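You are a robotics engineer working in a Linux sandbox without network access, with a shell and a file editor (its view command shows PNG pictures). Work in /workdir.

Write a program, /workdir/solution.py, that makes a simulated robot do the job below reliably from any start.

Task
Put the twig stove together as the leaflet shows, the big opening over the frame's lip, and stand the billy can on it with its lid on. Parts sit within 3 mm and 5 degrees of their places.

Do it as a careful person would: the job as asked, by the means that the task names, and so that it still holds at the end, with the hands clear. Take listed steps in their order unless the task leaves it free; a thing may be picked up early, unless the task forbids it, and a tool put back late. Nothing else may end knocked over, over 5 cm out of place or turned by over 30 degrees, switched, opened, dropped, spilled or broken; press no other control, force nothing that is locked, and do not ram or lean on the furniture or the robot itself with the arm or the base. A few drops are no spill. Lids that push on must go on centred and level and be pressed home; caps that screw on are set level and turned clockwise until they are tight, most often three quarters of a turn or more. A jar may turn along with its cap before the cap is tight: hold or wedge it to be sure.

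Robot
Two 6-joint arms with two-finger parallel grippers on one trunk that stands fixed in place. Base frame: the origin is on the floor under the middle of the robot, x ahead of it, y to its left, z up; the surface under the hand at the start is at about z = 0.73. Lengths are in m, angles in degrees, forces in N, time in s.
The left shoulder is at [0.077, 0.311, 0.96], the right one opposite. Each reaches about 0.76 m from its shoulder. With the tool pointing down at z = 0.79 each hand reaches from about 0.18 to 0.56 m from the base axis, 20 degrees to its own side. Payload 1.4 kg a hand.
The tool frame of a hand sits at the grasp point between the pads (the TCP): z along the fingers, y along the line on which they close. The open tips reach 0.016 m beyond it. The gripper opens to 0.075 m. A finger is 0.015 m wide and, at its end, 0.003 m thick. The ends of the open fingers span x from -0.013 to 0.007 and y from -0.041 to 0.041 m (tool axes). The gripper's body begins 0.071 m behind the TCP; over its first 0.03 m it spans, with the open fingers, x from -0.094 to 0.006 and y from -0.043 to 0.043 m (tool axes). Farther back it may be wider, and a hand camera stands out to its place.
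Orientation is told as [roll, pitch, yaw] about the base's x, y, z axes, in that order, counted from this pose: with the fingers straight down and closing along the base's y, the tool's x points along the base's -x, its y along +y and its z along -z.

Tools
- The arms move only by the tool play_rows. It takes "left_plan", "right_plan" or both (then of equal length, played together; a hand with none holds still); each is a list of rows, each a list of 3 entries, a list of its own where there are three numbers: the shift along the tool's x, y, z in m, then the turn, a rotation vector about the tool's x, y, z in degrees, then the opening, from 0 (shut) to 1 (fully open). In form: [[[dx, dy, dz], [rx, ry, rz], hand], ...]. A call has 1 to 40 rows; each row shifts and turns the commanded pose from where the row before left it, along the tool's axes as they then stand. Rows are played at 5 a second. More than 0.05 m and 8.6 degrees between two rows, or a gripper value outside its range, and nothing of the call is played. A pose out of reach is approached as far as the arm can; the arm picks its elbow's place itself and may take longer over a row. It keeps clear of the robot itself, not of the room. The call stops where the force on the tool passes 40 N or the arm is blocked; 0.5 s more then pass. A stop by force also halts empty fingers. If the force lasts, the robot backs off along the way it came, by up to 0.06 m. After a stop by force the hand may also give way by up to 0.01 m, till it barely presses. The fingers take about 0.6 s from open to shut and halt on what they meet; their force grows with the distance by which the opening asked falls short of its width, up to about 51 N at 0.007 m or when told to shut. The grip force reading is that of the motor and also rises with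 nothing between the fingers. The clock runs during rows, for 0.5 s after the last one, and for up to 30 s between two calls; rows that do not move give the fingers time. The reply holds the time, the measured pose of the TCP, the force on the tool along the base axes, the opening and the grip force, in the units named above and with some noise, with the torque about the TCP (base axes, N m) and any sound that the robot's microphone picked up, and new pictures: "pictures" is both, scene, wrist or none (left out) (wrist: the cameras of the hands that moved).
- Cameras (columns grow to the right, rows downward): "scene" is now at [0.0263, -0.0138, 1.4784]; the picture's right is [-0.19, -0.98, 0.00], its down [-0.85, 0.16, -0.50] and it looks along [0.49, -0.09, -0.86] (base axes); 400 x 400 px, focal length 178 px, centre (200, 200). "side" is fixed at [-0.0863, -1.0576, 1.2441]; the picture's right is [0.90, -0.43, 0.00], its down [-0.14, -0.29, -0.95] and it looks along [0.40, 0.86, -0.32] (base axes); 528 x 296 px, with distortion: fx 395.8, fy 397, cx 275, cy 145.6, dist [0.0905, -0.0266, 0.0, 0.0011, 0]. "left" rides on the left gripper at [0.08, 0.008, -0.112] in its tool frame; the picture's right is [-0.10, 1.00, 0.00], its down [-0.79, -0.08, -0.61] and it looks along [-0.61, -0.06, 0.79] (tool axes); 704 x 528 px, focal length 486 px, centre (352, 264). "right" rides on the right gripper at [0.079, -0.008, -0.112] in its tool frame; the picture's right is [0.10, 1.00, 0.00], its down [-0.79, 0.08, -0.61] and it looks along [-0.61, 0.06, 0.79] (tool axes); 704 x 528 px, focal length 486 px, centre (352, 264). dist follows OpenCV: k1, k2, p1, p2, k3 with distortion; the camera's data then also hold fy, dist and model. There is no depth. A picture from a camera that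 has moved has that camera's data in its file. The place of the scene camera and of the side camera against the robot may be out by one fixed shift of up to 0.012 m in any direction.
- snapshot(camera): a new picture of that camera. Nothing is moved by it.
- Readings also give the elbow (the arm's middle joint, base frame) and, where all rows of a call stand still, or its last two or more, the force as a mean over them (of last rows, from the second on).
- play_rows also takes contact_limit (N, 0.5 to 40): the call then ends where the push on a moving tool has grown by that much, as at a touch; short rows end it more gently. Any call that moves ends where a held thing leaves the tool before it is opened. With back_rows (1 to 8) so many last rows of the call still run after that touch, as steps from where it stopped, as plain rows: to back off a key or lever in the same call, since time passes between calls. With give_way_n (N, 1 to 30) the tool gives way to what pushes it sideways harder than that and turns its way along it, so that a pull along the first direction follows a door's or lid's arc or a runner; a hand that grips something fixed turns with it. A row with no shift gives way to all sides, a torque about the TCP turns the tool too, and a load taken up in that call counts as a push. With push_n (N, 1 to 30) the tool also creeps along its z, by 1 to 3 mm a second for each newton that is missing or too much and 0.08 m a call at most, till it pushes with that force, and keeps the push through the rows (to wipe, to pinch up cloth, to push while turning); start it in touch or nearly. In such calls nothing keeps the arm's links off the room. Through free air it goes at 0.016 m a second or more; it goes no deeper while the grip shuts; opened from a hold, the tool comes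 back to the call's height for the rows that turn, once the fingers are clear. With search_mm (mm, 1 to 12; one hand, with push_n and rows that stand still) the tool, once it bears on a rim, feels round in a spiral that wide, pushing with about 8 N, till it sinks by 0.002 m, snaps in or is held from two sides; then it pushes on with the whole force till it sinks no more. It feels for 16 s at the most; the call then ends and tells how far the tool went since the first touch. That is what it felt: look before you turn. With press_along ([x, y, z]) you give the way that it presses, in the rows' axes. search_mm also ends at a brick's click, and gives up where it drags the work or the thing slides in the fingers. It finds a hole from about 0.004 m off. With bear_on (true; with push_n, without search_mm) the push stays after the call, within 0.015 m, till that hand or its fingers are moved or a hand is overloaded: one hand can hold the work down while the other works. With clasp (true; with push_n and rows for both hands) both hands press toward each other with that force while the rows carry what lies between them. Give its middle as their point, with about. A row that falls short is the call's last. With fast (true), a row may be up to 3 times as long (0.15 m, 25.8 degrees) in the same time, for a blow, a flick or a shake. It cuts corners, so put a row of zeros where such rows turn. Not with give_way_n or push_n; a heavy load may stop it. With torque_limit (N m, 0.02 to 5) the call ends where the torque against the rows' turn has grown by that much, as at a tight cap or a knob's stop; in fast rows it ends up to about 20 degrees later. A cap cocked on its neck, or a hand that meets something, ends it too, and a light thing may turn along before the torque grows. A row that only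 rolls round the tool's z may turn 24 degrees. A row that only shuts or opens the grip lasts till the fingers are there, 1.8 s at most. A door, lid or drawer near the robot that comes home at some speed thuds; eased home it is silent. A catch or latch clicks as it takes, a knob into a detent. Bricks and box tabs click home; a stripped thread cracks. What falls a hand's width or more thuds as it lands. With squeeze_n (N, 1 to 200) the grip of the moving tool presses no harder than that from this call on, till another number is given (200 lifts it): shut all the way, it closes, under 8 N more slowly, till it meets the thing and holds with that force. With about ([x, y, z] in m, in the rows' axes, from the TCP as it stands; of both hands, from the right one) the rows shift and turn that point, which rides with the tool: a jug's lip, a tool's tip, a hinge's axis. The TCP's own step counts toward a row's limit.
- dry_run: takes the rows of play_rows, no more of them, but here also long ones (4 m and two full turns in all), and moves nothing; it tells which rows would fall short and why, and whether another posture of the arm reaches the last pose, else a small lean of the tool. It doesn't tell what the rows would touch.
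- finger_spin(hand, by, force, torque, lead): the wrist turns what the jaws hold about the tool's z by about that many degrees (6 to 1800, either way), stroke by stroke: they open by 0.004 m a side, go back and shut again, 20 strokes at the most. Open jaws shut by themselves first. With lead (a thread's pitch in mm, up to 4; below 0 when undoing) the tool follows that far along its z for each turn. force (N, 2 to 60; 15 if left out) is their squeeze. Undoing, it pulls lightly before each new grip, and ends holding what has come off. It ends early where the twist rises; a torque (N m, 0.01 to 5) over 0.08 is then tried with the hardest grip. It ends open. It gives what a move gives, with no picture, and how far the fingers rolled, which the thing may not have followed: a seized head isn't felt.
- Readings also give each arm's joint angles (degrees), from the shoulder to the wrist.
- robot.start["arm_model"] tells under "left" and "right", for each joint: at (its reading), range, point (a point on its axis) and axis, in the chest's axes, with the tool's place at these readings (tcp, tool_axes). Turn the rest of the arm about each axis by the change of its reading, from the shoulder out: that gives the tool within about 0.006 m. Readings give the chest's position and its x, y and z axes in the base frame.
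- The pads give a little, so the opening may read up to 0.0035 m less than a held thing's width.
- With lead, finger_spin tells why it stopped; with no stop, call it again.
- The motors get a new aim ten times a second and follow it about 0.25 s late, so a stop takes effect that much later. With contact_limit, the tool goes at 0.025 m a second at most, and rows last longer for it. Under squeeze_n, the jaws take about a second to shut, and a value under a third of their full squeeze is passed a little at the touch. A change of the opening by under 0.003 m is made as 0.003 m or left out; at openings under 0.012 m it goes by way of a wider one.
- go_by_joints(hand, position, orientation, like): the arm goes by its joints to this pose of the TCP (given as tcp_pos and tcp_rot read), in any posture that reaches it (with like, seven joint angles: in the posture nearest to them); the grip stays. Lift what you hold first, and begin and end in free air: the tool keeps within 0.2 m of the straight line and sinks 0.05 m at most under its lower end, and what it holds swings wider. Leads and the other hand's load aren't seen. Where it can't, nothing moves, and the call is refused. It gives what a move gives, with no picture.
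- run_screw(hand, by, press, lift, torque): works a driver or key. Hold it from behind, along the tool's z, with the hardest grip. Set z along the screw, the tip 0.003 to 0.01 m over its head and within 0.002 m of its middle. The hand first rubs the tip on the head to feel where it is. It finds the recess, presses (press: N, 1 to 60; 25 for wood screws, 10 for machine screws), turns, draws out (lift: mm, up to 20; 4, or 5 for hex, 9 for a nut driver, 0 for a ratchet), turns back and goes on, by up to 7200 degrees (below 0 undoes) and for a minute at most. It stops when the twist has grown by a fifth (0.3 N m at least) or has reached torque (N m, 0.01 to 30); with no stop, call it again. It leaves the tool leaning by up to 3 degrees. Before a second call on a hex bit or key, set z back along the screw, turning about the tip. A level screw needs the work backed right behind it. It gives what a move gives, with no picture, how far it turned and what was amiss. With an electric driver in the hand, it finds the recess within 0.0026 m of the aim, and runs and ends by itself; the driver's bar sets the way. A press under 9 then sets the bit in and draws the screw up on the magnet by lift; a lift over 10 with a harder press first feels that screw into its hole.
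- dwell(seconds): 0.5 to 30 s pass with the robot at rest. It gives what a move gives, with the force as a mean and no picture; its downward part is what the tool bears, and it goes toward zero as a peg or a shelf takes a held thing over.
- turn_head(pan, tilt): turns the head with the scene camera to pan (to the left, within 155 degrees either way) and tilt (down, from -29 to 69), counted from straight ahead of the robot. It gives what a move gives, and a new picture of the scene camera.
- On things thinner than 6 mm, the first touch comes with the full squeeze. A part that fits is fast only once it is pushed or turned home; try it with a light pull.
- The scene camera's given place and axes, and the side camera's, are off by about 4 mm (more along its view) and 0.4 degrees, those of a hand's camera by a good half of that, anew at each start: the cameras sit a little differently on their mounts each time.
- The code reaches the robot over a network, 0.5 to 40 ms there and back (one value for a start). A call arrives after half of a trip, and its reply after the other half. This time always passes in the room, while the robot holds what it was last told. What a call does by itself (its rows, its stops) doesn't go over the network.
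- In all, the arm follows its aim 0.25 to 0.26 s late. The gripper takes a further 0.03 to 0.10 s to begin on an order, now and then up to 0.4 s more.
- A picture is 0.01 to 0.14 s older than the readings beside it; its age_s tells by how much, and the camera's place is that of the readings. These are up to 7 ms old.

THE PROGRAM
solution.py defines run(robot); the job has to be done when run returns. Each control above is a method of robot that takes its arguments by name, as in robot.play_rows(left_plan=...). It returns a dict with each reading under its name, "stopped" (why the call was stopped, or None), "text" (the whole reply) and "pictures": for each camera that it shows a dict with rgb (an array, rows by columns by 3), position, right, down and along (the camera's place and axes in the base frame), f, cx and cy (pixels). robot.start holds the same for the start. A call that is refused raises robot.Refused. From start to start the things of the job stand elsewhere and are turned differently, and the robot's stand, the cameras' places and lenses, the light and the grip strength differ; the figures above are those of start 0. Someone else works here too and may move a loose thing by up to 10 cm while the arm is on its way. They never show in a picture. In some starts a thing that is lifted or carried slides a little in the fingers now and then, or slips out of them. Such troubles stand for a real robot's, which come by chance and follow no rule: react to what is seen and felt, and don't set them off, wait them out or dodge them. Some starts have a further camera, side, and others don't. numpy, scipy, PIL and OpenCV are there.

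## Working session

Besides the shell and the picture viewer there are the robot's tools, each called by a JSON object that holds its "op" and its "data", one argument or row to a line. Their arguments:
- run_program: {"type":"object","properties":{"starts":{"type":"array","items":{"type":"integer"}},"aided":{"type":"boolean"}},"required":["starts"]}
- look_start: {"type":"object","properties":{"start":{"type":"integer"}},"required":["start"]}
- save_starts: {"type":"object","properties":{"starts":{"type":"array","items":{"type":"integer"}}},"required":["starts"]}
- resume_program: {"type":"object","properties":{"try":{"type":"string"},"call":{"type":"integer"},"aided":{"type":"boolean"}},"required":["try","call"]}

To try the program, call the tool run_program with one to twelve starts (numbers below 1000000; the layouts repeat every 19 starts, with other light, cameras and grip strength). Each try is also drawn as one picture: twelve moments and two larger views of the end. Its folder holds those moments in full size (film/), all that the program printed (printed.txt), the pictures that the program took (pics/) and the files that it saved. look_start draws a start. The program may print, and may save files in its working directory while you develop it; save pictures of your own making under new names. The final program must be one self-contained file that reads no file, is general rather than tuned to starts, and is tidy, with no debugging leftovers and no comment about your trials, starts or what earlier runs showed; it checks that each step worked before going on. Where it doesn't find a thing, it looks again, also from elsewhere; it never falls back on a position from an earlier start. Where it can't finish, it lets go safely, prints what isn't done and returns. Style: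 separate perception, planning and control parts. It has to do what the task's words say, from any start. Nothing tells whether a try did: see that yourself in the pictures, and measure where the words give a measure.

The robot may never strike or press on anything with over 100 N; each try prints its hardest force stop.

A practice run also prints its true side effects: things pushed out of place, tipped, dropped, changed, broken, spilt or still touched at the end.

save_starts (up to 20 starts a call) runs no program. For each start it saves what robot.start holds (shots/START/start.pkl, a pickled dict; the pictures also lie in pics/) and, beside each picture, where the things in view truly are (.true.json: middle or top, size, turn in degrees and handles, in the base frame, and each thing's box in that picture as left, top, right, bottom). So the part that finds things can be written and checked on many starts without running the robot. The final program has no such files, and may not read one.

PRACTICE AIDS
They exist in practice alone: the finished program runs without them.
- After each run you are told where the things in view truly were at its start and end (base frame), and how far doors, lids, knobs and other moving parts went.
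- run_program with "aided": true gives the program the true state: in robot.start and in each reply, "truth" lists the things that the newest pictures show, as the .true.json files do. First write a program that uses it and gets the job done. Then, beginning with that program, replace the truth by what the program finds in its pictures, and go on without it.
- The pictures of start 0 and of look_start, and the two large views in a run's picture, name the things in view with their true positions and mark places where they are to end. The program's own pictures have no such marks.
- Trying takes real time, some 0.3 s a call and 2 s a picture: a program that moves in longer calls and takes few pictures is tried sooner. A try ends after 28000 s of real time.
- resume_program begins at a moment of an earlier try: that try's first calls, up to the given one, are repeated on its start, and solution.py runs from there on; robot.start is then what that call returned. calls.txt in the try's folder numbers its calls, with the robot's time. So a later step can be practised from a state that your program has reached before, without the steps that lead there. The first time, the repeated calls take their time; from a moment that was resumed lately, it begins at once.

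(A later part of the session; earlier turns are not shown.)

```bash
cd /workdir; cat src/07*
```

```text
# ======================================================================================================
# Planning: clearance and routes
# ======================================================================================================

ROUTE_MARGIN = 22 * MM
FAR_ENOUGH = 50 * MM
KIT_HEIGHT = 0.11
NEIGHBOUR_GAP = 0.165
PARKED = {side: backward(side, shift(0.27, y, 1.0) @ TOOL_DOWN)[0] for side, y in ((LEFT, 0.42), (RIGHT, -0.42))}


class Patch:
    """The kit's own part of the bench. Beside and behind it stand other people's things and the leaflet."""

    def __init__(self, footprints, bare_to=0.0):
        points, middles = np.vstack(footprints), [(f[:, 1].min() + f[:, 1].max()) / 2 for f in footprints]
        self.sides, self.low, self.high = ConvexHull(points).equations, points.min(0), points.max(0)
        left, right = max(max(middles) + NEIGHBOUR_GAP, bare_to) / MM, (min(middles) - NEIGHBOUR_GAP) / MM
        bench, back, wide = BENCH_Z / MM, self.high[0] / MM + 15, (-2000, 2000)
        self.surroundings = room = Shape()
        room.bulk(wide, wide, (0, bench))
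        room.bulk((200, 2000), (left, 2000), (0, bench + 30))
        room.bulk((470, 2000), (left, 2000), (0, bench + 195))
        room.bulk((200, 2000), (right, -2000), (0, bench + 195))
        for height in range(0, 400, 50):
            room.bulk((back + 0.35 * height, 2000), wide, (0, bench + height + 50))
        room.bulk((-2000, 140), wide, (0, 900))                                        # the robot's stand
        room.bulk((-2000, 70), (-90, 90), (0, 2000))                                   # and its neck

    def overhang(self, points):
        """How far points lie outside the patch."""
        return (points[..., :2] @ self.sides[:, :2].T + self.sides[:, 2]).max(-1)


def distance_to(solids, points):
    """Distance of points from solids, which are (shape, pose), as far as it matters."""
    result = np.full(points.shape[:-1], 2.2 * FAR_ENOUGH)
    for shape, place in solids:
        local = apply(inverse(place), points.reshape(-1, 3)).reshape(points.shape)
        near = np.maximum(shape.points.min(0) - local, local - shape.points.max(0)).max(-1) < result
        result[near] = np.minimum(result[near], shape.distance(local[near]))
    return result


def solids_of(scene, but=()):
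    return [(thing.shape, place) for thing, place in scene.items() if thing not in but]


class Space:
    """The room that one arm has among solids, at one opening of its fingers and with one load."""

    def __init__(self, patch, arm, solids, opening, load=(), other_arm=None, floor=BENCH_Z):
        self.patch, self.arm, self.solids, self.opening = patch, arm, solids, opening
        self.load, self.other_arm, self.floor = load, other_arm, floor

    def clearance(self, joints):
        centres, radii = arm_balls(self.arm.side, joints, self.opening, self.load)
        distance = np.minimum(distance_to(self.solids, centres), self.patch.surroundings.distance(centres))
        distance = np.minimum(distance, centres[..., 2] - self.floor)
        if self.other_arm:
            between = cdist(centres.reshape(-1, 3), self.other_arm[0]) - self.other_arm[1] - 15 * MM
            distance = np.minimum(distance, between.min(1).reshape(distance.shape))
        return np.minimum((distance - radii).min(-1), FAR_ENOUGH)


def joint_line(side, a, b, step):
    """Postures from a (left out) to b, the hand moving by about step between them."""
    ends = forward(side, np.array([a, b])).tool[:, :3, 3]
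    count = int(np.ceil((np.linalg.norm(ends[1] - ends[0]) + 0.2 * abs(b - a).max()) / step))
    return np.linspace(a, b, max(count, 1) + 1)[1:]


def plan_route(space, goal, random):
    """Corner postures of a short clear way to goal, or None: a lazily checked random roadmap."""
    arm, ends = space.arm, np.array([space.arm.joints, goal])
    tools, end_clearance = forward(arm.side, ends).tool, space.clearance(ends)

    def clear(joints):
        away = cdist(forward(arm.side, joints).tool[:, :3, 3], tools[:, :3, 3])
        return space.clearance(joints) > np.minimum((end_clearance - 2 * MM + 0.15 * away).min(1), ROUTE_MARGIN)

    if clear(joint_line(arm.side, *ends, 8 * MM)).all():
        return [goal]
    rises = [raised(tool, height) for tool in tools for height in (0.02, 0.05, 0.09, 0.13, 0.18)]
    scattered = tools[np.arange(200) % 2] @ twist(random.normal(size=(200, 6)) * np.repeat([0, 10 * DEG], 3))
    scattered[:, :3, 3] += random.normal(size=(200, 3)) * (0.05, 0.07, 0.05) + (-0.03, 0, 0.07)
    joints, slack = arm.solve(np.vstack([rises, scattered]))
    nodes = np.vstack([joints[slack > 2], PARKED[arm.side]])
    nodes = np.vstack([ends, nodes[clear(nodes)]])
    tips = forward(arm.side, nodes).tool[:, :3, 3]
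    cost, checked = cdist(tips, tips) + 0.15 * cdist(nodes, nodes) + 0.02, set()
    for _ in range(1000):
        towards_goal, way = dijkstra(cost, indices=1, return_predecessors=True)[1], [0]
        if towards_goal[0] < 0:
            break
        while way[-1] != 1:
            way.append(towards_goal[way[-1]])
        for a, b in zip(way, way[1:]):
            if (a, b) not in checked and not clear(joint_line(arm.side, nodes[a], nodes[b], 8 * MM)).all():
                cost[a, b] = cost[b, a] = 0
                break
            checked.add((a, b))
        else:
            return nodes[way[1:]]
    return None


# ======================================================================================================
# Planning: grips, and which arm takes which part to which seat
# ======================================================================================================

Grips = namedtuple('Grips', 'tools tilts width opening rise')
Step = namedtuple('Step', 'parts base seats depth play')     # a part slides in by depth, and then has this play
Move = namedtuple('Move', 'merit arm part grip seat')

HOVER = 12 * MM
AMPLE, GOOD, USABLE = 16, 7, 1.5                         # merits: a move's least slack, or clearance in 1/4 mm


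def grips(anchors, width, opening, rise, tilts=(-8, 0, 10, 20, 28, 36, 43, 50, 56)):
    """Tool poses in a thing's axes that pinch it across y at each anchor, from either end, at each tilt."""
    cases = list(itertools.product(anchors, (0, 180), tilts))
    tools = [anchor @ turn('z', flip) @ turn('y', -tilt) @ TOOL_DOWN @ shift(z=-PAD_MIDDLE)
             for anchor, flip, tilt in cases]
    return Grips(np.array(tools), np.array([abs(tilt) for *_, tilt in cases]),
                 width * MM, opening * MM / FULL_OPENING, rise * MM)


PLATE_GRIPS = grips([shift(x * MM, 0, 87 * MM) for x in (-20, 0, 20)], width=2, opening=24, rise=34)
GRIPS = {
    FEED_PLATE: PLATE_GRIPS,
    VENT_PLATE: PLATE_GRIPS,
    GRATE: grips([shift(z=32 * MM) @ turn('z', 90)], width=6, opening=28, rise=30),
    BAR: grips([shift(z=22 * MM)], width=2, opening=22, rise=26),
    CAN: grips([turn('z', a) @ shift(0, 42.5 * MM, 57 * MM) for a in range(0, 360, 20)], width=5, opening=28, rise=34),
    LID: grips([shift(z=24 * MM) @ turn('z', a) for a in range(0, 180, 20)], width=19, opening=44, rise=30),
    FRAME: grips([turn('z', a) @ shift(52 * MM, 52 * MM, 58 * MM) @ turn('z', b)
                  for a in range(0, 360, 90) for b in (0, 90)], width=13, opening=40, rise=66),
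}


def equal_turns(shape, any_turn=False):
    """The turns about its own axis in which a part may take its seat."""
    every = 20 if any_turn or not shape.symmetry else 360 // shape.symmetry
    return np.array([turn('z', angle) for angle in range(0, 360, every)])


def lift_out(part, scene):
    """How far a part has to rise to be clear of what it stands in or on."""
    heights = np.arange(26, 130, 4) * MM
    points = apply(scene[part], part.shape.skeleton) + heights[:, None, None] * (0, 0, 1)
    below = [(part.parent.shape, scene[part.parent])] if part.parent in scene else []
    return heights[np.argmax(distance_to(below, points).min(1) > HOVER)]


def merits(arm, tools, heights, space=None):
    """The merit of each tool pose with the vertical way over it: reach, and clearance if a space is given."""
    joints, slack = arm.solve(tools[..., None, :, :] + [shift(z=height) - np.eye(4) for height in heights])
    merit = np.minimum(slack.min(-1), AMPLE)
    within = merit > 0
    if space and within.any():
        merit[within] = np.minimum(merit[within], 4 * space.clearance(joints[within]).min(-1) / MM)
    return merit


class MovePlanner:
    """Rates the ways in which the arms can take parts to their seats in a scene, real or imagined."""

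    def __init__(self, world, patch):
        self.world, self.patch = world, patch

    def picks(self, arm, part, scene):
        """The grips in which an arm can take up a part, or the one in which it holds it, and their merits."""
        if part.parent is arm.tool:
            return inverse(part.local)[None], np.array([AMPLE])
        if part not in scene:
            return np.zeros((0, 4, 4)), np.zeros(0)
        options = GRIPS[part.shape]
        heights = np.linspace(0, max(options.rise, lift_out(part, scene)), 3)
        space = Space(self.patch, arm, solids_of(scene), options.opening)
        merit = merits(arm, scene[part] @ options.tools, heights, space)
        merit = np.minimum(merit, AMPLE - 0.002 * options.tilts ** 2)
        return options.tools[merit > 0], merit[merit > 0]

    def moves(self, step, scene, any_turn=False):
        """The best way to share out a step's parts among its seats, as a list of moves."""
        table = {}
        for part in step.parts:
            picks = {arm: self.picks(arm, part, scene) for arm in self.world.arms}
            for k in range(len(step.seats)):
                table[part, k] = max((self._move(arm, part, picks[arm], step, k, scene, any_turn) for arm in picks),
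                                     key=lambda move: move.merit)
        choices = [[table[pair] for pair in zip(step.parts, order)]
                   for order in itertools.permutations(range(len(step.seats)))]
        return max(choices, key=lambda moves: min(m.merit for m in moves) + 0.1 * sum(m.merit for m in moves))

    def _move(self, arm, part, picks, step, k, scene, any_turn):
        (tools, picking), base = picks, scene[step.base]
        if not len(tools):
            return Move(-100, arm, part, None, step.seats[k])
        seats = step.seats[k] @ equal_turns(part.shape, any_turn and part.shape is CAN)
        placing = (base @ seats[:, None] @ tools).reshape(-1, 4, 4)
        heights = np.linspace(0, max(step.depth + HOVER, GRIPS[part.shape].rise), 4)
        reach = np.minimum(merits(arm, placing, heights), np.tile(picking, len(seats)))
        best = np.argsort(-reach)[:40]
        beside = [(part.shape, base @ seat) for seat in step.seats[:k] + step.seats[k + 1:]]
        space = Space(self.patch, arm, solids_of(scene, [part]) + beside, GRIPS[part.shape].opening)
        merit = np.minimum(reach[best], merits(arm, placing[best], heights, space))
        turned, grip = divmod(best[merit.argmax()], len(tools))
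        return Move(merit.max(), arm, part, tools[grip], seats[turned])

    def rehearse(self, steps, scene, enough=0.0):
        """The least merit of all moves of these steps; the count ends once it is under enough."""
        scene, least = dict(scene), AMPLE
        for step in steps:
            for move in self.moves(step, scene, any_turn=True):
                scene[move.part], least = scene[step.base] @ move.seat, min(least, move.merit)
            if least < enough:
                break
        return least

    def reach(self, step, scene, bases):
        """By reach alone, a step's merit for each of many places of its base."""
        table = np.full((len(step.parts), len(step.seats), len(bases)), -1.0)
        for arm in self.world.arms:
            picks = [self.picks(arm, part, scene) for part in step.parts]
            tools = np.vstack([tools for tools, _ in picks])
            if not len(tools):
                continue
            tools, index = np.unique(tools, axis=0, return_inverse=True)
            shares = np.split(index.ravel(), np.cumsum([len(picking) for _, picking in picks]))
            for (k, seat), turned in itertools.product(enumerate(step.seats), equal_turns(step.parts[0].shape)):
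                near = np.linalg.norm((bases @ seat)[:, :2, 3] - SHOULDER[arm.side][:2], axis=1) < 0.68
                placing = merits(arm, bases[near, None] @ (seat @ turned @ tools), [step.depth + HOVER])
                for row, share, (_, picking) in zip(table[:, k], shares, picks):
                    row[near] = np.maximum(row[near], np.minimum(placing[:, share], picking).max(1, initial=-1))
        return np.max([table[range(len(order)), order].min(0)
                       for order in itertools.permutations(range(len(step.seats)))], 0)


# ======================================================================================================
# Planning: shifting things on the bench, so that the arms reach them
# ======================================================================================================

Stroke = namedtuple('Stroke', 'merit arm thing handle grip goal lift')

BENCH_MARGIN = 7 * MM
CARRY_HEIGHT = 85 * MM
HOLDER_LEEWAY, HOLDER_TURN = 38 * MM, 20


class BenchPlanner(MovePlanner):
    """Finds better places for the frame, the holders and the can, and the strokes that take them there."""

    def imagined(self, thing, place, scene):
        """The scene with a thing, and all that it carries, at another place."""
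        change = place @ inverse(scene[thing])
        return {**scene, **{member: change @ scene[member] for member in self.world.family(thing)}}

    def room_for(self, thing, places, scene):
        """Clearance of a thing at these places from the other things and from the patch's rim."""
        group = self.world.family(thing)
        others = solids_of(scene, group)
        points = np.vstack([apply(at, shape.skeleton) for shape, at in self.world.members(group)])
        points = apply(places, points[points[:, 2] < 22 * MM])
        room = np.minimum(distance_to(others, points), 22 * MM - self.patch.overhang(points)).min(-1)
        middles = apply(np.linalg.inv(places), np.array([place[:3, 3] for _, place in others]) + (0, 0, 10 * MM))
        return np.minimum(room, thing.shape.distance(middles).min(-1))

    def stroke(self, thing, goal, scene):
        """The best way for a free hand to slide a thing to goal, or else to carry it there, or None."""
        group = self.world.family(thing)
        path = np.vstack([[scene[thing]], line(scene[thing], goal, 8)])
        room = self.room_for(thing, path, scene)
        slides = room.min() > min(BENCH_MARGIN - 2 * MM, room[0] - MM)
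        if not slides:
            path = raised(path, CARRY_HEIGHT)
            if len(group) > 1 or self.room_for(thing, raised(path, -0.4 * CARRY_HEIGHT), scene).min() < BENCH_MARGIN:
                return None
        handles = [member for member in group if member.shape in GRIPS
                   and (member is thing or thing.shape is REST or member.shape in (FEED_PLATE, VENT_PLATE))]
        found = []
        for arm, handle in itertools.product(self.world.arms, handles):
            tools, merit = self.picks(arm, handle, scene)
            if self.world.held(arm) or not len(tools):
                continue
            options, grip = GRIPS[handle.shape], inverse(scene[thing]) @ scene[handle] @ tools
            on_the_way = Space(self.patch, arm, solids_of(scene, group), options.opening)
            merit = np.minimum(merit, merits(arm, path[:, None] @ grip, [0], on_the_way).min(0))
            merit = np.minimum(merit, merits(arm, goal @ grip, [0, options.rise / 2, options.rise], on_the_way))
            found.append(Stroke(merit.max() - 3 * (handle is not thing), arm, thing, handle, tools[merit.argmax()],
                                goal, 0.0 if slides else CARRY_HEIGHT))
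        return max((stroke for stroke in found if stroke.merit > USABLE), key=lambda s: s.merit, default=None)

    def _nearby(self, thing, centre, reach, turns, spacing, scene):
        """Free places for a thing around centre, with their distances and turns from where it is."""
        offsets = np.arange(-(reach // spacing), reach // spacing + 1) * spacing
        x, y, yaw = (axis.ravel() for axis in np.meshgrid(offsets, offsets, turns))
        x, y, yaw = np.array([x + centre[0, 3], y + centre[1, 3], yaw + yaw_of(centre)])[:, np.hypot(x, y) <= reach]
        places = twist(np.column_stack([x, y, 0 * x + BENCH_Z, 0 * x, 0 * x, yaw * DEG]))
        places = places[self.patch.overhang(places[:, :3, 3]) < 0]
        places = places[self.room_for(thing, places, scene) > BENCH_MARGIN]
        steps = inverse(scene[thing]) @ places
        return places, np.hypot(steps[:, 0, 3], steps[:, 1, 3]), abs(np.arctan2(steps[:, 1, 0], steps[:, 0, 0])) / DEG

    def site_stroke(self, frame, steps, scene):
        """The merit of the best site for the frame and the stroke that leads there, or part of the way."""
        places, distance, turned = self._nearby(frame, scene[frame], 0.3, np.arange(-180, 180, 10), 12 * MM, scene)
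        cost, merit = 20 * distance + 0.03 * turned, np.full(len(places), float(AMPLE))
        for step in steps:
            if step.base is frame and step.parts[0].shape is not CAN:
                merit = np.minimum(merit, self.reach(step, scene, places))
                places, cost, merit = places[merit > USABLE], cost[merit > USABLE], merit[merit > USABLE]
        best = (-100, -100, None)
        for k in np.argsort(cost - merit)[:80]:
            if merit[k] - cost[k] < best[0] + 0.5:
                break
            exact = self.rehearse(steps, self.imagined(frame, places[k], scene), max(USABLE, best[0] + cost[k]))
            if exact > max(USABLE, best[0] + cost[k]):
                stroke, extra = self.stroke(frame, places[k], scene), 0
                if not stroke and self.room_for(frame, line(scene[frame], places[k], 12), scene).min() > BENCH_MARGIN:
                    stroke, extra = self.stroke(frame, line(scene[frame], places[k], 2)[0], scene), 2
                if stroke:
                    best = max(best, (exact - cost[k] - extra - 4 * (stroke.lift > 0), exact, stroke), key=lambda b: b[0])
        return best[1:]

    def holder_stroke(self, holder, worth, scene):
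        """The stroke that takes a holder to the place of most worth within its leeway from home, or None."""
        turns = np.linspace(-HOLDER_TURN, HOLDER_TURN, 5)
        places, distance, turned = self._nearby(holder, holder.home, HOLDER_LEEWAY, turns, HOLDER_LEEWAY / 3.01, scene)
        gains = [worth(self.imagined(holder, place, scene)) - worth(scene) for place in places]
        gains = gains - 20 * distance - 0.04 * turned
        strokes = (self.stroke(holder, places[k], scene) for k in np.argsort(-gains)[:25] if gains[k] > 1)
        return next(filter(None, strokes), None)

    def free_place(self, arm, part, scene):
        """The free place on the bench, nearest to its home, where an arm can put the part that it holds."""
        places, distance, turned = self._nearby(part, part.home, 0.15, np.arange(-180, 180, 30), 15 * MM,
                                                {**scene, part: part.home})
        options = GRIPS[part.shape]
        space = Space(self.patch, arm, solids_of(scene), options.opening)
        merit = merits(arm, places @ inverse(part.local), [0, options.rise], space)
        if not (merit > 0).any():
            raise Failure(f'there is no room to put the {part.name} down')
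        return places[np.argmax(np.where(merit > 0, merit - 40 * distance - 0.01 * turned, -np.inf))]

    def part_stroke(self, step, now, scene):
        """The stroke that turns or shifts a step's part so that it can take its seat better than now, or None."""
        part = step.parts[0]
        turns = np.arange(-150, 151, 30) if part.shape.symmetry else [0]
        places, distance, turned = self._nearby(part, scene[part], 0.2, turns, 40 * MM, scene)
        best = (now + 1.5, None)
        for k in np.argsort(20 * distance + 0.01 * turned)[:250]:
            merit = self.moves(step, self.imagined(part, places[k], scene))[0].merit
            stroke = self.stroke(part, places[k], scene) if merit > max(best[0], USABLE) else None
            if stroke:
                best = (merit + 1.5, stroke)
                if merit > GOOD + 2:
                    break
        return best[1]


# ======================================================================================================
# Planning: where a hand camera should look from
# ======================================================================================================

def live_space(world, patch, arm, opening=None, other_postures=()):
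    """The room that an arm has now. While a thing is lost, that is only what lies above the kit."""
    other = world.other(arm)
    floor = BENCH_Z + KIT_HEIGHT * any(thing.lost for thing in world.things)
    centres, radii = arm_balls(other.side, np.array([other.joints, *other_postures]), other.opening, world.load(other))
    return Space(patch, arm, solids_of(world.scene()), arm.opening if opening is None else opening, world.load(arm),
                 (centres.reshape(-1, 3), np.tile(radii, len(centres))), floor)


class ViewPlanner:
    """Draws camera poses that an arm can take around a point, and rates what they would show."""

    def __init__(self, world, space, random):
        self.world, self.space, self.arm, self.random = world, space, space.arm, random

    def _poses(self, middle, distances, elevations, avoid):
        count = 5000
        azimuth, roll = self.random.uniform(-np.pi, np.pi, (2, count))
        angles = np.column_stack([azimuth, np.pi / 2 + self.random.uniform(*elevations, count) * DEG, roll])
        cameras = np.tile(np.eye(4), (count, 1, 1))
        cameras[:, :3, :3] = Rotation.from_euler('ZYZ', angles).as_matrix()
        cameras[:, :3, 3] = middle - cameras[:, :3, 2] * self.random.uniform(*distances, (count, 1))
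        cameras = cameras @ turn('x', -9)
        joints, slack = self.arm.solve(cameras @ inverse(self.arm.camera.local))
        keep = slack > 8
        for place in avoid:
            keep &= np.linalg.norm(cameras[:, :3, 3] - place, axis=1) > 0.08
        cameras, joints = cameras[keep][:400], joints[keep][:400]
        keep = self.space.clearance(joints) > 30 * MM if len(joints) else []
        return list(zip(cameras[keep], joints[keep]))[:50]

    def _best(self, poses, worth):
        worths = [worth(camera) - 0.02 * abs(joints - self.arm.joints).max() for camera, joints in poses]
        return (max(worths), poses[np.argmax(worths)][1]) if poses else (-np.inf, None)

    def whole(self, thing, avoid):
        """Worth and posture of the view that best shows all of a thing; on the bench, however it is turned."""
        group, halo = self.world.family(thing), Shape()
        points = np.vstack([apply(at, shape.skeleton) for shape, at in self.world.members(group)])
        radius, height = np.hypot(*points[:, :2].T).max(), points[:, 2].max()
        halo.circle((0, 0, 0), radius / MM)
        halo.circle((0, 0, height / MM), 0.7 * radius / MM)
        middle = apply(thing.pose, np.array([0, 0, height / 3]))

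        def worth(camera):
            if thing.on_bench:
                share = len(self.world.shown(self.arm, camera, group, [(halo, np.eye(4))]).points) / len(halo.points)
            else:
                share = 3 * len(self.world.shown(self.arm, camera, group).points) / len(thing.shape.points)
            edge_on = thing.shape.edge_on((inverse(thing.pose) @ camera)[:3, 3])
            return share - edge_on - np.linalg.norm(camera[:3, 3] - middle)

        return self._best(self._poses(middle, (0.17 + radius, 0.27 + radius), (32, 75), avoid), worth)

    def fitting(self, part, base):
        """Worth and posture of the view that best tells where a part is against its base."""
        lever = np.diag([1, 1, 0.3, 0.05 ** 2, 0.05 ** 2, 0.05 ** 2 * bool(part.shape.symmetry)])

        def doubt(camera, thing):
            slopes = self.world.shown(self.arm, camera, [thing]).slopes
            usable = len(slopes) > 2 * FEWEST_POINTS and not thing.shape.edge_on((inverse(thing.pose) @ camera)[:3, 3])
            information = edge_information(slopes, np.full(len(slopes), 0.15 * usable))[0]
            return np.linalg.inv(information + np.linalg.inv(spread(4, 4)))

        def worth(camera):
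            return -np.sqrt(np.trace((doubt(camera, part) + doubt(camera, base)) @ lever)) / MM

        middle = part.pose[:3, 3] * (1, 1, 0) + (0, 0, (3 * part.pose[2, 3] + base.pose[2, 3]) / 4)
        return self._best(self._poses(middle, (0.22, 0.36), (15, 60), ()), worth)
```

```bash
cd /workdir; cat src/08*
```

```text
# ======================================================================================================
# Control
# ======================================================================================================

BRISK, STEADY, GENTLE = 36 * MM, 22 * MM, 7 * MM         # way per row
STALL = 18 * MM                                          # more lag than the joints' friction explains
THINNEST = 0.6 * MM                                      # of what the fingers may hold
ROWS_PER_CALL = 40
MISS_WEIGHTS = np.array([1, 1, 0.3, 0.03, 0.03, 0.05])
HEADROOM = 20 * MM


def reading(reply, side):
    rotation = Rotation.from_euler('xyz', reply[side + '_tcp_rot'], degrees=True).as_matrix()
    return pose(rotation, reply[side + '_tcp_pos']) @ TOOL_DOWN


def miss(actual, wanted):
    """How far something is off its pose, with most weight on where it is sideways."""
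    turned = motion_between(wanted, actual)[3:]
    return np.linalg.norm(np.r_[actual[:3, 3] - wanted[:3, 3], wanted[:3, :3] @ turned] * MISS_WEIGHTS)


class Drive:
    """Moves one arm. Its soft joints come to rest short of their command, so it aims that much beyond."""

    def __init__(self, robot, world, arm):
        self.robot, self.world, self.arm = robot, world, arm
        self.command = forward(arm.side, arm.read).tool
        self.lag = np.zeros(6)                           # of each joint, in free air
        self.width = FULL_OPENING

    @property
    def dropped(self):
        """The part that the hand should hold, if its fingers have shut on nothing."""
        return self.world.held(self.arm) if self.width < THINNEST else None

    def _play(self, rows):
        side = self.arm.side
        for first in range(0, len(rows), ROWS_PER_CALL):
            plan = [[row[:3].tolist(), (row[3:] / DEG).tolist(), float(self.arm.opening)]
                    for row in rows[first:first + ROWS_PER_CALL]]
            try:
                reply = self.robot.play_rows(**{side + '_plan': plan})
            except self.robot.Refused as refusal:
                self.command = forward(side, self.arm.read).tool
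                raise Failure(f'a move of the {side} arm was refused ({refusal})') from refusal
            for arm in self.world.arms:
                self.world.take_reading(arm, reading(reply, arm.side))
            self.width = reply[side + '_grip_width']
            if reply['stopped']:
                self.command = reading(reply, side)
                raise Failure(f'the {side} arm was stopped ({reply["stopped"]})')
            if self.dropped:
                raise Failure(f'the {self.dropped.name} has slipped out')

    def follow(self, path, pace, touching=False):
        """Goes through these postures (true joint angles) and comes to rest."""
        arm, rows, path = self.arm, [], np.array(path)
        commands = np.clip(path - arm.error_at(path) + self.lag, JOINT_LOW, JOINT_HIGH)
        for target in forward(arm.side, commands).tool:
            motion = motion_between(self.command, target)
            count = int(max(np.linalg.norm(motion[:3]) / (1.3 * pace), np.linalg.norm(motion[3:]) / (8 * DEG))) + 1
            for place in line(self.command, target, count):
                rows.append(motion_between(self.command, place))
                self.command = place
        self._play(rows + [np.zeros(6)])
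        if not touching:
            self.lag = np.clip(0.15 * self.lag + 0.85 * (commands[-1] - arm.read), -4 * DEG, 4 * DEG)

    def travel(self, corners):
        """Goes along a route, with a short rest at each corner so as not to cut it."""
        path, last, pace = [], self.arm.joints, STEADY if self.world.held(self.arm) else BRISK
        for corner in corners:
            path += [*joint_line(self.arm.side, last, corner, pace), corner]
            last = corner
        self.follow(path, pace)

    def _postures(self, places, body):
        joints, slack = self.arm.solve(places @ inverse(body.pose) @ self.arm.tool.pose)
        if slack[-1] < -3:
            raise Failure(f'the {self.arm.side} arm does not reach that far')
        return joints

    def glide(self, goal, body, touching=False):
        """Takes the tool, or a body that goes with it, straight to goal."""
        places = line(body.pose, goal, int(gap(body.pose, goal) / GENTLE) + 1)
        self.follow(self._postures(places, body), GENTLE, touching)

    def rise(self, height, touching=False):
        self.glide(raised(self.arm.tool.pose, height), self.arm.tool, touching)

    def retreat(self, height):
        """Takes the tool up by height: straight, or as much back along its fingers as the reach demands."""
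        tool = self.arm.tool.pose
        back = tool @ shift(z=height / min(tool[2, 2], -0.5))
        goals = line(raised(tool, height), back, 3)
        goals = np.vstack([[raised(tool, height)], goals])
        self.glide(goals[np.argmax(np.minimum(self.arm.solve(goals)[1], 1))], self.arm.tool)

    def settle(self, goal, body, tolerance, tries=7):
        """Brings a body that goes with the tool to goal, going by the readings; tells how far off it stays."""
        for _ in range(tries):
            if miss(body.pose, goal) < tolerance:
                break
            self.glide(goal, body)
        return miss(body.pose, goal)

    def descend(self, seat, body, low, stride, stall=None):
        """Lowers a body over a seat in strides, trimming it sideways after each, till it is low.

        With stall it may touch things, and ends where it lags that far behind its aim.
        """
        aim = height = body.pose[2, 3] - seat[2, 3]
        for _ in range(25):
            if height < low + MM or (stall and height - aim > stall):
                break
            astray = not stall and miss(body.pose, raised(seat, height)) > MM
            aim = aim - min(stride, height - low + 2 * MM) if stall else max(low, aim - stride / (1 + 1.5 * astray))
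            self.glide(raised(seat, aim), body, touching=bool(stall))
            height = body.pose[2, 3] - seat[2, 3]
            if stall:
                self.lag = self.lag + 0.6 * (self._postures(raised(seat, height)[None], body)[0] - self.arm.joints)

    def set_fingers(self, opening):
        self.arm.opening = opening
        self._play([np.zeros(6)] * 4)

    def picture(self):
        return self.robot.snapshot(camera=self.arm.side)['pictures'][self.arm.side]


class Pilot:
    """Takes the arms about the bench, clear of the things and of each other."""

    def __init__(self, robot, world, random):
        self.world, self.random, self.patch = world, random, None
        self.drives = {arm: Drive(robot, world, arm) for arm in world.arms}

    def space(self, arm, opening=None, other_postures=()):
        return live_space(self.world, self.patch, arm, opening, other_postures)

    def withdraw(self, arm):
        """Lifts a hand till neither it nor its load is in or against anything, straight up if it reaches."""
        space, tool = self.space(arm), arm.tool.pose
        space.other_arm = None
        if space.clearance(arm.joints[None])[0] >= 4 * MM:
            return
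        for back in (0, 0.5, 1):
            way = (1 - back) * np.array([0, 0, 1]) - back * tool[:3, 2]
            goals = np.array([shift(*way * length) @ tool for length in np.arange(5, 140, 5) * MM])
            joints, slack = arm.solve(goals)
            way_out = (space.clearance(joints) > 8 * MM) & (slack > -3)
            if way_out.any():
                return self.drives[arm].glide(goals[way_out.argmax()], arm.tool)
        raise Failure(f'the {arm.side} hand cannot get clear')

    def make_way(self, arm, postures):
        """Parks the other arm if it is near any of these postures of an arm."""
        space = self.space(arm)
        space.solids = []
        beside_other = space.clearance(postures)
        space.other_arm = None
        if (beside_other < np.minimum(space.clearance(postures), 40 * MM)).any():
            self.park(self.world.other(arm))

    def _try_route(self, arm, goal, opening):
        self.withdraw(arm)
        route = plan_route(self.space(arm, max(arm.opening, opening)), goal, self.random)
        if route is not None:
            arm.opening = opening
            self.drives[arm].travel(route)
        return route is not None

    def park(self, arm):
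        if abs(arm.joints - PARKED[arm.side]).max() > 6 * DEG and not self._try_route(arm, PARKED[arm.side], arm.opening):
            raise Failure(f'there is no clear way back for the {arm.side} arm')

    def travel(self, arm, goal, opening):
        """Takes an arm to a posture by a clear route; the other one makes way if it has to."""
        self.make_way(arm, goal[None])
        if not self._try_route(arm, goal, opening):
            self.park(self.world.other(arm))
            if not self._try_route(arm, goal, opening):
                raise Failure(f'there is no clear way for the {arm.side} arm')

    def hover(self, arm, tool, height, opening):
        """Takes the tool to a height over a pose, or a little more, and tells the postures of the way down."""
        heights = (height + HEADROOM, height + HEADROOM / 2, height, height / 2, 0)
        joints, slack = arm.solve(np.array([raised(tool, height) for height in heights]))
        self.make_way(arm, joints)
        self.travel(arm, joints[0 if slack[0] > 3 else 1 if slack[1] > 3 else 2], opening)
        return joints[2:]
```

```bash
cd /workdir; cat src/09*
```

```text
# ======================================================================================================
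# The job: the kit, and keeping track of it
# ======================================================================================================

class Kit:
    """The things of the job and the leaflet's steps."""

    def __init__(self):
        self.frame = frame = Thing('frame', FRAME, Blob(IRON, 0.012, 0.062))
        self.lid = lid = Thing('lid', LID, Blob(GREEN, 0.008, 0.045))
        self.can = can = Thing('billy can', CAN, Blob(GREEN, 0.012, 0.042))
        self.rack = rack = Thing('plate holder', RACK, Blob(TAN, 0.04, 0.08))
        self.rest = rest = Thing('bar rest', REST, Blob(TAN, 0.016, 0.04))
        grate = Thing('grate', GRATE, Blob(RUST, 0.017, 0.05))
        sheet = Blob(TAN, 0.002, 0.05)
        feed = Thing('feed plate', FEED_PLATE, sheet, rack, RACK_SLOTS[0])
        vents = [Thing('vent plate', VENT_PLATE, sheet, rack, slot) for slot in RACK_SLOTS[1:]]
        bars = [Thing('pot bar', BAR, Blob(IRON, 0.002, 0.03), rest, slot) for slot in REST_SLOTS]
        self.things = [frame, lid, can, rack, rest, grate, feed, *vents, *bars]
        in_slots = spread((1, 0.4, 0.8), (0.4, 0.6, 0.4))
        self.steps = [
            Step([grate], frame, [GRATE_SEAT], 88 * MM, spread((2, 2, 0.6), (0.7, 0.7, 2))),
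            Step(vents, frame, VENT_SEATS, 88 * MM, in_slots),
            Step([feed], frame, [FEED_SEAT], 88 * MM, in_slots),
            Step(bars, frame, BAR_SEATS, 14 * MM, spread((2, 0.6, 0.7), (3, 0.6, 0.6))),
            Step([can], frame, [CAN_SEAT], 0.0, spread((8, 8, 0.6), (1, 1, 10))),
            Step([lid], can, [LID_SEAT], 5 * MM, spread((1, 1, 0.8), (1.2, 1.2, 10))),
        ]

    def step_of(self, part):
        return next(step for step in self.steps if part in step.parts)


class Scout:
    """Finds the things and looks at them."""

    def __init__(self, robot, world, pilot, random):
        self.robot, self.world, self.pilot, self.random = robot, world, pilot, random
        self.missed = []                                 # things that may not be where they were

    def sighting(self, arm):
        return Sighting(self.world, arm, self.pilot.drives[arm].picture())

    def _would_show(self, arm, focus):
        shown = [len(self.world.shown(arm, arm.camera.pose, [thing]).points) for thing in focus
                 if not thing.shape.edge_on((inverse(thing.pose) @ arm.camera.pose)[:3, 3])]
        return max(shown, default=0) > 3 * FEWEST_POINTS

    def expect(self, arms, focus):
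        """Looks with these hands, and fails if one of the things in focus is not about where it should be."""
        evidence = Counter()
        for arm in [arm for arm in arms if self._would_show(arm, focus)] or arms:
            evidence.update(self.sighting(arm).check(focus))
        gone = [thing for thing in evidence if evidence[thing] < 0]
        self.missed = [thing for thing in dict.fromkeys(self.missed + gone) if evidence[thing] <= 0]
        for thing in focus:
            if thing in gone or thing.root in gone:
                raise Failure(f'the {thing.name} is not where it was')

    def watch(self, helper, part, base, way_down=()):
        """Takes the free hand to where it sees a part and its base well, clear of the other arm's way."""
        planner = ViewPlanner(self.world, self.pilot.space(helper, 1.0, way_down), self.random)
        joints = planner.fitting(part, base)[1]
        if joints is not None:
            self.pilot.travel(helper, joints, 1.0)

    def view_whole(self, thing, eyes):
        """Takes the free hand that can best see a thing, from somewhere new, to its view."""
        views = [(*ViewPlanner(self.world, self.pilot.space(arm, 1.0), self.random).whole(thing, eyes), arm)
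                 for arm in self.world.arms if not self.world.held(arm)]
        _, joints, arm = max(views, key=lambda view: view[0])
        if joints is None:
            raise Failure(f'no hand can look at the {thing.name}')
        self.pilot.travel(arm, joints, 1.0)
        eyes.append(arm.camera.pose[:3, 3])
        return arm

    def _overview(self):
        for arm in self.world.arms:
            self.pilot.park(arm)
        return self.robot.turn_head(pan=0, tilt=58)['pictures']['scene']

    def _guess(self, thing, picture, taken):
        tints = [member.blob.tint for member in self.world.family(thing)]
        self.world.put(thing, None, on_bench(*likely_place(picture, thing.blob, tints, taken), 0), UNKNOWN_PLACE)
        thing.lost = True

    def _confirm(self, thing):
        """Whether the hand cameras find a lost thing near its guessed place, and which way it is turned."""
        eyes, placed, agreeing = [], False, 0
        for attempt in range(7):
            sighting = self.sighting(self.view_whole(thing, eyes))
            placed = sighting.follow(self.world.family(thing)) > 0 if placed else sighting.search(thing)
            if not placed and attempt > 0:
                return False
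            angle = sighting.mark_turn(thing) if placed and thing.shape.mark else None
            if angle is not None:
                agreeing = agreeing + 1 if abs(angle) < 6 else 1
                self.world.put(thing, None, thing.pose @ turn('z', angle), spread((2, 2, 0.5), (0.15, 0.15, 2)))
            if placed and (agreeing > 1 or not thing.shape.mark):
                thing.lost = False
                sighting.check(self.world.family(thing))
                return True
        return False

    def find(self, thing, guessed=False):
        """Finds a thing on the bench: the head camera tells where to look, the hand cameras make sure."""
        failed = []
        for attempt in range(6):
            if attempt or not guessed:
                picture = self._overview()
                others = [(other.pose[:2, 3], 1.2 * other.blob.radius) for other in self.world.things
                          if other.on_bench and other is not thing and other not in self.missed]
                self._guess(thing, picture, others + failed[1:])
            place = thing.pose[:2, 3]
            if self._confirm(thing):
                thing.home = thing.pose if thing.home is None else thing.home
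                return
            failed.append((place, 30 * MM))
        raise Failure(f'the {thing.name} is nowhere to be seen')

    def is_at(self, thing, parent, local):
        """Whether good views show a thing about there, alone or with what it carries."""
        eyes = []
        if parent is not thing.parent or local is not thing.local:
            self.world.put(thing, parent, local, spread(1, 1))
        thing.lost = False
        self.world.loosen(thing, thing.slip)
        for _ in range(3):
            evidence = self.sighting(self.view_whole(thing, eyes)).check([thing]).get(thing, 0)
            if abs(evidence) > 2:
                return evidence > 0
        return False

    def relocate(self, thing, places):
        """Looks for a missed thing at these places, which are (parent, pose), and then all over the bench."""
        for parent, local in places:
            if self.is_at(thing, parent, local):
                break
        else:
            if thing.in_hand:
                raise Failure(f'the {thing.name} does not show in the hand')
            self.world.put(thing, None, upright(thing.pose), UNKNOWN_PLACE)
            thing.lost = True
            self.find(thing)
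        self.missed = [other for other in self.missed if other is not thing]

    def survey(self):
        """Finds the whole kit and marks off its patch of the bench."""
        if self.pilot.patch is None:
            for arm in self.world.arms:
                self.pilot.drives[arm].travel([PARKED[arm.side]])
        picture, taken = self._overview(), []
        loose = [thing for thing in self.world.things if thing.on_bench]
        for thing in loose:
            self._guess(thing, picture, taken)
            taken.append((thing.pose[:2, 3], 1.5 * thing.blob.radius))
        circle = np.column_stack([np.cos(np.arange(16) * np.pi / 8), np.sin(np.arange(16) * np.pi / 8)])
        self.pilot.patch = Patch([place + 0.8 * radius * circle for place, radius in taken])
        for thing in loose:
            self.find(thing, guessed=True)
        outlines = []
        for thing, (place, _) in zip(loose, taken):
            moved = place - thing.pose[:2, 3]
            outline = np.vstack([apply(member.pose, member.shape.skeleton) for member in self.world.family(thing)])
            outlines.append(outline + np.r_[moved, 0] * (np.linalg.norm(moved) > 45 * MM))
        self.pilot.patch = Patch([outline[:, :2] for outline in outlines], free_to_the_left(picture, np.vstack(outlines)))


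# ======================================================================================================
# The job: handling the parts
# ======================================================================================================

CENTRED, SQUARE = 1.3 * MM, 1.8 * DEG
HOME_DEPTH = 4 * MM                                      # how far under its seat a part is aimed
PUT_DOWN = spread((4, 4, 0.5), (0.15, 0.15, 4))


class Fitter:
    """Takes up parts and seats them, looking before and after each move."""

    def __init__(self, world, pilot, scout):
        self.world, self.pilot, self.scout, self.drives = world, pilot, scout, pilot.drives

    def grasp(self, arm, part, grip):
        """Shuts the fingers on a part, having looked at it from just above."""
        drive, options = self.drives[arm], GRIPS[part.shape]
        self.pilot.hover(arm, part.pose @ grip, options.rise, options.opening)
        for _ in range(4):
            self.scout.expect([arm], [part])
            goal = raised(part.pose @ grip, options.rise)
            off = miss(arm.tool.pose, goal)
            drive.settle(goal, arm.tool, 1.5 * MM)
            if off < 4 * MM:
                break
        goal = part.pose @ grip
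        drive.glide(goal, arm.tool, touching=True)
        if gap(arm.tool.pose, goal) < 9 * MM and drive.settle(goal, arm.tool, 1.3 * MM, tries=4) < 4 * MM:
            drive.set_fingers(0.0)
            if max(THINNEST, options.width - 4 * MM) < drive.width < options.width + 4 * MM:
                return
        self.let_go(arm, part)
        self.scout.missed.append(part)
        raise Failure(f'the fingers did not get round the {part.name}')

    def let_go(self, arm, part):
        """Eases off, opens the fingers and lifts them clear."""
        drive, options = self.drives[arm], GRIPS[part.shape]
        drive.rise(0, touching=True)
        drive.set_fingers(options.opening)
        drive.retreat(options.rise)

    def pick(self, arm, part, grip):
        """Takes up a part and makes sure that it came along."""
        lift, below = lift_out(part, self.world.scene()), part.root
        self.grasp(arm, part, grip)
        self.world.pinch(arm, part, grip)
        if below is not part:
            self.world.loosen(below, on_bench_spread(1, 0.7))
        self.drives[arm].rise(lift)
        self.scout.expect([arm], [part])

    def height_seen(self, part, base, seat):
        """Looks at a part and its base, and tells how high it is over its seat."""
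        self.world.loosen(part, spread(0.2, 0.2))
        self.world.loosen(base.root, on_bench_spread(0.2, 0.15))
        self.scout.expect(self.world.arms, [base, part])
        return seat_error(part, base, seat)[2]

    def align(self, arm, part, base, seat, mouth):
        """Brings a held part down to just over the mouth of its seat, as the hand cameras see it."""
        drive = self.drives[arm]
        for _ in range(4):
            drive.settle(raised(base.pose @ seat, mouth + HOVER + 3 * MM), part, 2 * MM, tries=2)
            drive.descend(base.pose @ seat, part, mouth + 8 * MM, 3.5 * MM)
            height = self.height_seen(part, base, seat)
            if miss(part.pose, raised(base.pose @ seat, height)) < 2.5 * MM:
                break
        drive.descend(base.pose @ seat, part, mouth + 2.5 * MM, 2.5 * MM)

    def lower(self, arm, part, base, seat, low, stride, stall=STALL):
        self.drives[arm].descend(base.pose @ seat, part, low, stride, stall)
        return self.height_seen(part, base, seat)

    def enter(self, arm, part, step, seat):
        """Leads a held part through the mouth of its seat."""
        for _ in range(5):
            self.align(arm, part, step.base, seat, step.depth)
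            height = self.lower(arm, part, step.base, seat, max(step.depth - 22 * MM, -HOME_DEPTH), 4 * MM)
            if height < max(step.depth - 18 * MM, 2.5 * MM):
                return height
        raise Failure(f'the {part.name} does not go in')

    def seat(self, arm, part, step, seat, height):
        """Takes a part that has entered its seat all the way down, and to the seat's middle."""
        drive, base = self.drives[arm], step.base
        for _ in range(6):
            for stall in (STALL, STALL, 1.5 * STALL):
                if height > 1.5 * MM:
                    height = self.lower(arm, part, base, seat, -HOME_DEPTH, 12 * MM, stall)
            if height > 8 * MM:
                raise Failure(f'the {part.name} does not go down')
            self.world.bed(part, base, seat, step.play)
            error = seat_error(part, base, seat)
            if np.hypot(*error[:2]) < CENTRED and abs(error[5]) < SQUARE:
                break
            drive.settle(raised(base.pose @ seat, 12 * MM), part, 1.5 * MM, tries=3)
            drive.descend(base.pose @ seat, part, 2.5 * MM, 2.5 * MM)
            height = self.lower(arm, part, base, seat, -HOME_DEPTH, 4 * MM)

    def place(self, arm, part, step, seat):
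        """Puts a held part in its seat and lets go."""
        base = step.base
        way_down = self.pilot.hover(arm, base.pose @ seat @ inverse(part.local), step.depth + HOVER, 0.0)
        self.scout.watch(self.world.other(arm), part, base, way_down)
        self.height_seen(part, base, seat)
        self.seat(arm, part, step, seat, self.enter(arm, part, step, seat))
        self.world.attach(part, base, spread(1.2, 1.2))
        self.let_go(arm, part)
        self.world.bed(part, base, seat, step.play)
        self.scout.expect(self.world.arms, [base, part])

    def set_down(self, arm, part, place):
        """Stands a held part on the bench and lets go."""
        self.pilot.hover(arm, place @ inverse(part.local), HOVER, 0.0)
        self.drives[arm].descend(place, part, -2 * HOME_DEPTH, 8 * MM, STALL)
        self.world.put(part, None, upright(part.pose), PUT_DOWN)
        self.let_go(arm, part)

    def shift_thing(self, stroke):
        """Slides or carries a thing to another place on the bench."""
        arm, thing, drive = stroke.arm, stroke.thing, self.drives[stroke.arm]
        way = line(thing.pose, stroke.goal, 4) @ inverse(thing.pose) @ stroke.handle.pose @ stroke.grip
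        self.pilot.make_way(arm, arm.solve(way)[0])
        self.grasp(arm, stroke.handle, stroke.grip)
        self.world.attach(thing, arm.tool, spread(1.5, 2))
        try:
            if stroke.lift:
                drive.settle(raised(thing.pose, stroke.lift), thing, 3 * MM, tries=3)
                drive.glide(raised(stroke.goal, stroke.lift), thing)
                drive.descend(stroke.goal, thing, -HOME_DEPTH, 15 * MM, STALL)
            else:
                drive.glide(stroke.goal, thing, touching=True)
                drive.settle(stroke.goal, thing, 2 * MM, tries=3)
        finally:
            self.world.put(thing, None, upright(thing.pose), PUT_DOWN)
            self.scout.missed.append(thing)
            drive.lag = np.clip(drive.lag, -0.5 * DEG, 0.5 * DEG)
            self.let_go(arm, stroke.handle)


# ======================================================================================================
# The job: the leaflet's steps in order
# ======================================================================================================

PLACE_TOLERANCE, TURN_TOLERANCE = 3 * MM, 5 * DEG
SAFETY_SHARE = 0.75                                      # of these, until a part has been set again twice
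PATIENCE = 16                                            # rounds that seat nothing more


class Builder:
    """Decides what the job needs next, and has it done."""

    def __init__(self, robot):
        self.kit, random = Kit(), np.random.default_rng(0)
        arms = [Arm(side, reading(robot.start, side), robot.start['pictures'][side]) for side in (LEFT, RIGHT)]
        self.world = World(arms, self.kit.things)
        self.pilot = Pilot(robot, self.world, random)
        self.scout = Scout(robot, self.world, self.pilot, random)
        self.fitter = Fitter(self.world, self.pilot, self.scout)
        self.seats, self.rejections = {}, Counter()
        self.planner, self.inspected = None, False

    def open_steps(self):
        """What is left of each step."""
        steps = [step._replace(parts=[part for part in step.parts if part not in self.seats],
                               seats=[seat for seat in step.seats
                                      if not any(seat is self.seats.get(part) for part in step.parts)])
                 for step in self.kit.steps]
        return [step for step in steps if step.parts]

    def judge(self, part):
        """Notes which seat a part sits in, if any, and tells whether it does."""
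        step, share = self.kit.step_of(part), SAFETY_SHARE if self.rejections[part] < 2 else 1
        self.seats.pop(part, None)
        for seat in step.seats * (part.parent is step.base):
            offset, angle = np.linalg.norm(seat_error(part, step.base, seat).reshape(2, 3), axis=1)
            if offset < share * PLACE_TOLERANCE and angle < share * TURN_TOLERANCE:
                self.seats[part] = seat
        self.rejections[part] += part not in self.seats
        return part in self.seats

    def recover(self):
        """Finds again what has slipped out of a hand or has been missed."""
        for drive in self.pilot.drives.values():
            part = drive.dropped
            if part:
                step = self.kit.step_of(part)
                places = [(step.base, seat) for seat in step.seats] + [(part.holder, part.home)] * bool(part.holder)
                places = [(parent, local) for parent, local in places
                          if np.linalg.norm((parent.pose @ local - part.pose)[:2, 3]) < 25 * MM]
                self.world.put(part, None, upright(part.pose), UNKNOWN_PLACE)
                part.lost = True
                self.scout.missed.append(part)
                self.fitter.let_go(drive.arm, part)
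                self.scout.relocate(part, places)
                self.judge(part)
        while self.scout.missed:
            thing = min(self.scout.missed, key=lambda thing: thing.root is not thing)
            self.scout.relocate(thing, [(thing.parent, thing.local)])
            if thing in self.seats:
                self.judge(thing)

    def needed_stroke(self, steps):
        """The shift of a thing on the bench that the arms need to reach what is left, if they need one.

        While the frame is without plates it is easily moved, so then its site has to suit all steps well.
        """
        planner, kit, scene = self.planner, self.kit, self.world.scene()
        early = len(self.world.family(kit.frame)) <= 2 and not any(part.in_hand for part in steps[0].parts)
        if planner.rehearse(steps if early else steps[:1], scene) >= (GOOD if early else USABLE):
            return None

        def pickable(imagined):
            return min((max(planner.picks(arm, plate, imagined)[1].max(initial=0) for arm in self.world.arms)
                        for plate in self.world.family(kit.rack)[1:]), default=AMPLE)

        stroke = planner.holder_stroke(kit.rack, pickable, scene) if pickable(scene) < GOOD + 3 else None
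        if stroke:
            return stroke
        for ahead in (steps, steps[:1]):
            now = planner.rehearse(ahead, scene)
            merit, stroke = planner.site_stroke(kit.frame, ahead, scene) if now < GOOD else (now, None)
            if max(merit, now) > USABLE:
                return stroke if merit > now + 1.5 else None
        return None

    def put_back(self, arm):
        """Returns what a hand holds to its holder, or to the bench."""
        part = self.world.held(arm)
        if part.holder:
            step = Step([part], part.holder, [part.home], 16 * MM, spread((3, 0.6, 0.8), (2, 1, 1)))
            slots = part.home @ equal_turns(part.shape)
            reach = merits(arm, part.holder.pose @ slots @ inverse(part.local), [0, step.depth + HOVER])
            self.fitter.place(arm, part, step, slots[reach.argmax()])
        else:
            self.fitter.set_down(arm, part, self.planner.free_place(arm, part, self.world.scene()))

    def take_off(self, part):
        """Takes a part away from one under it that has to be set again."""
        picks = [(merit, arm, grip) for arm in self.world.arms
                 for grip, merit in zip(*self.planner.picks(arm, part, self.world.scene()))]
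        if not picks:
            raise Failure(f'no arm can take the {part.name} off')
        _, arm, grip = max(picks, key=lambda pick: pick[0])
        self.seats.pop(part, None)
        self.fitter.pick(arm, part, grip)

    def work_on(self, steps):
        """Does the next thing that the first of the open steps needs."""
        step, scene = steps[0], self.world.scene()
        for arm in self.world.arms:
            if self.world.held(arm) not in [None, *step.parts]:
                return self.put_back(arm)
        for part in step.parts:
            if len(self.world.family(part)) > 1:
                return self.take_off(self.world.family(part)[-1])
        stroke = self.needed_stroke(steps)
        if stroke:
            return self.fitter.shift_thing(stroke)
        move = max(self.planner.moves(step, scene), key=lambda move: (
            move.part not in scene, move.part.parent is step.base, (step.base.pose @ move.seat)[:2, 3].sum()))
        if move.merit < GOOD and move.part.on_bench:
            stroke = self.planner.part_stroke(step, move.merit, scene)
            if stroke:
                return self.fitter.shift_thing(stroke)
        if move.merit < 0 and move.part.in_hand:
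            return self.put_back(next(arm for arm in self.world.arms if self.world.held(arm)))
        if move.merit < 0:
            raise Failure(f'no arm can take the {move.part.name} to its place')
        if not move.part.in_hand:
            return self.fitter.pick(move.arm, move.part, move.grip)
        self.fitter.place(move.arm, move.part, step, move.seat)
        if not self.judge(move.part):
            raise Failure(f'the {move.part.name} is not seated')

    def inspect(self):
        """Looks over the can and its lid from two sides, with the hands off them."""
        kit = self.kit
        for arm in self.world.arms:
            self.scout.watch(arm, kit.can, kit.frame)
        for part in (kit.can, kit.lid):
            step = kit.step_of(part)
            self.world.loosen(part, spread(1, 0.5))
            self.world.bed(part, step.base, step.seats[0], step.play)
        for _ in range(2):
            self.scout.expect(self.world.arms, [kit.frame, kit.can, kit.lid])
        self.inspected = all([self.judge(part) for part in (kit.can, kit.lid)])

    def advance(self):
        """Does the next thing that the job needs."""
        if self.planner is None:
            self.scout.survey()
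            self.planner = BenchPlanner(self.world, self.pilot.patch)
        self.recover()
        steps = self.open_steps()
        if steps:
            self.work_on(steps)
        else:
            self.inspect()

    def build(self):
        """Works till the stove has passed its inspection, or till many rounds have seated nothing more."""
        most_seated, idle_rounds = 0, 0
        while not self.inspected and idle_rounds < PATIENCE:
            try:
                self.advance()
            except Failure as failure:
                print(f'Trying again: {failure}.')
            idle_rounds = 0 if len(self.seats) > most_seated else idle_rounds + 1
            most_seated = max(most_seated, len(self.seats))

    def leave(self):
        """Empties the hands, takes them clear and tells what is not done."""
        for arm in self.world.arms:
            try:
                if self.world.held(arm):
                    self.put_back(arm)
                self.pilot.park(arm)
            except Failure as failure:
                print(f'Could not tidy up: {failure}.')
        missing = [part.name for step in self.open_steps() for part in step.parts]
        if missing:
            print('Not done; not in place:', ', '.join(missing) + '.')
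        else:
            print('The stove is built.' if self.inspected else 'The stove is built, but its last check is not done.')


def run(robot):
    builder = Builder(robot)
    builder.build()
    builder.leave()
```

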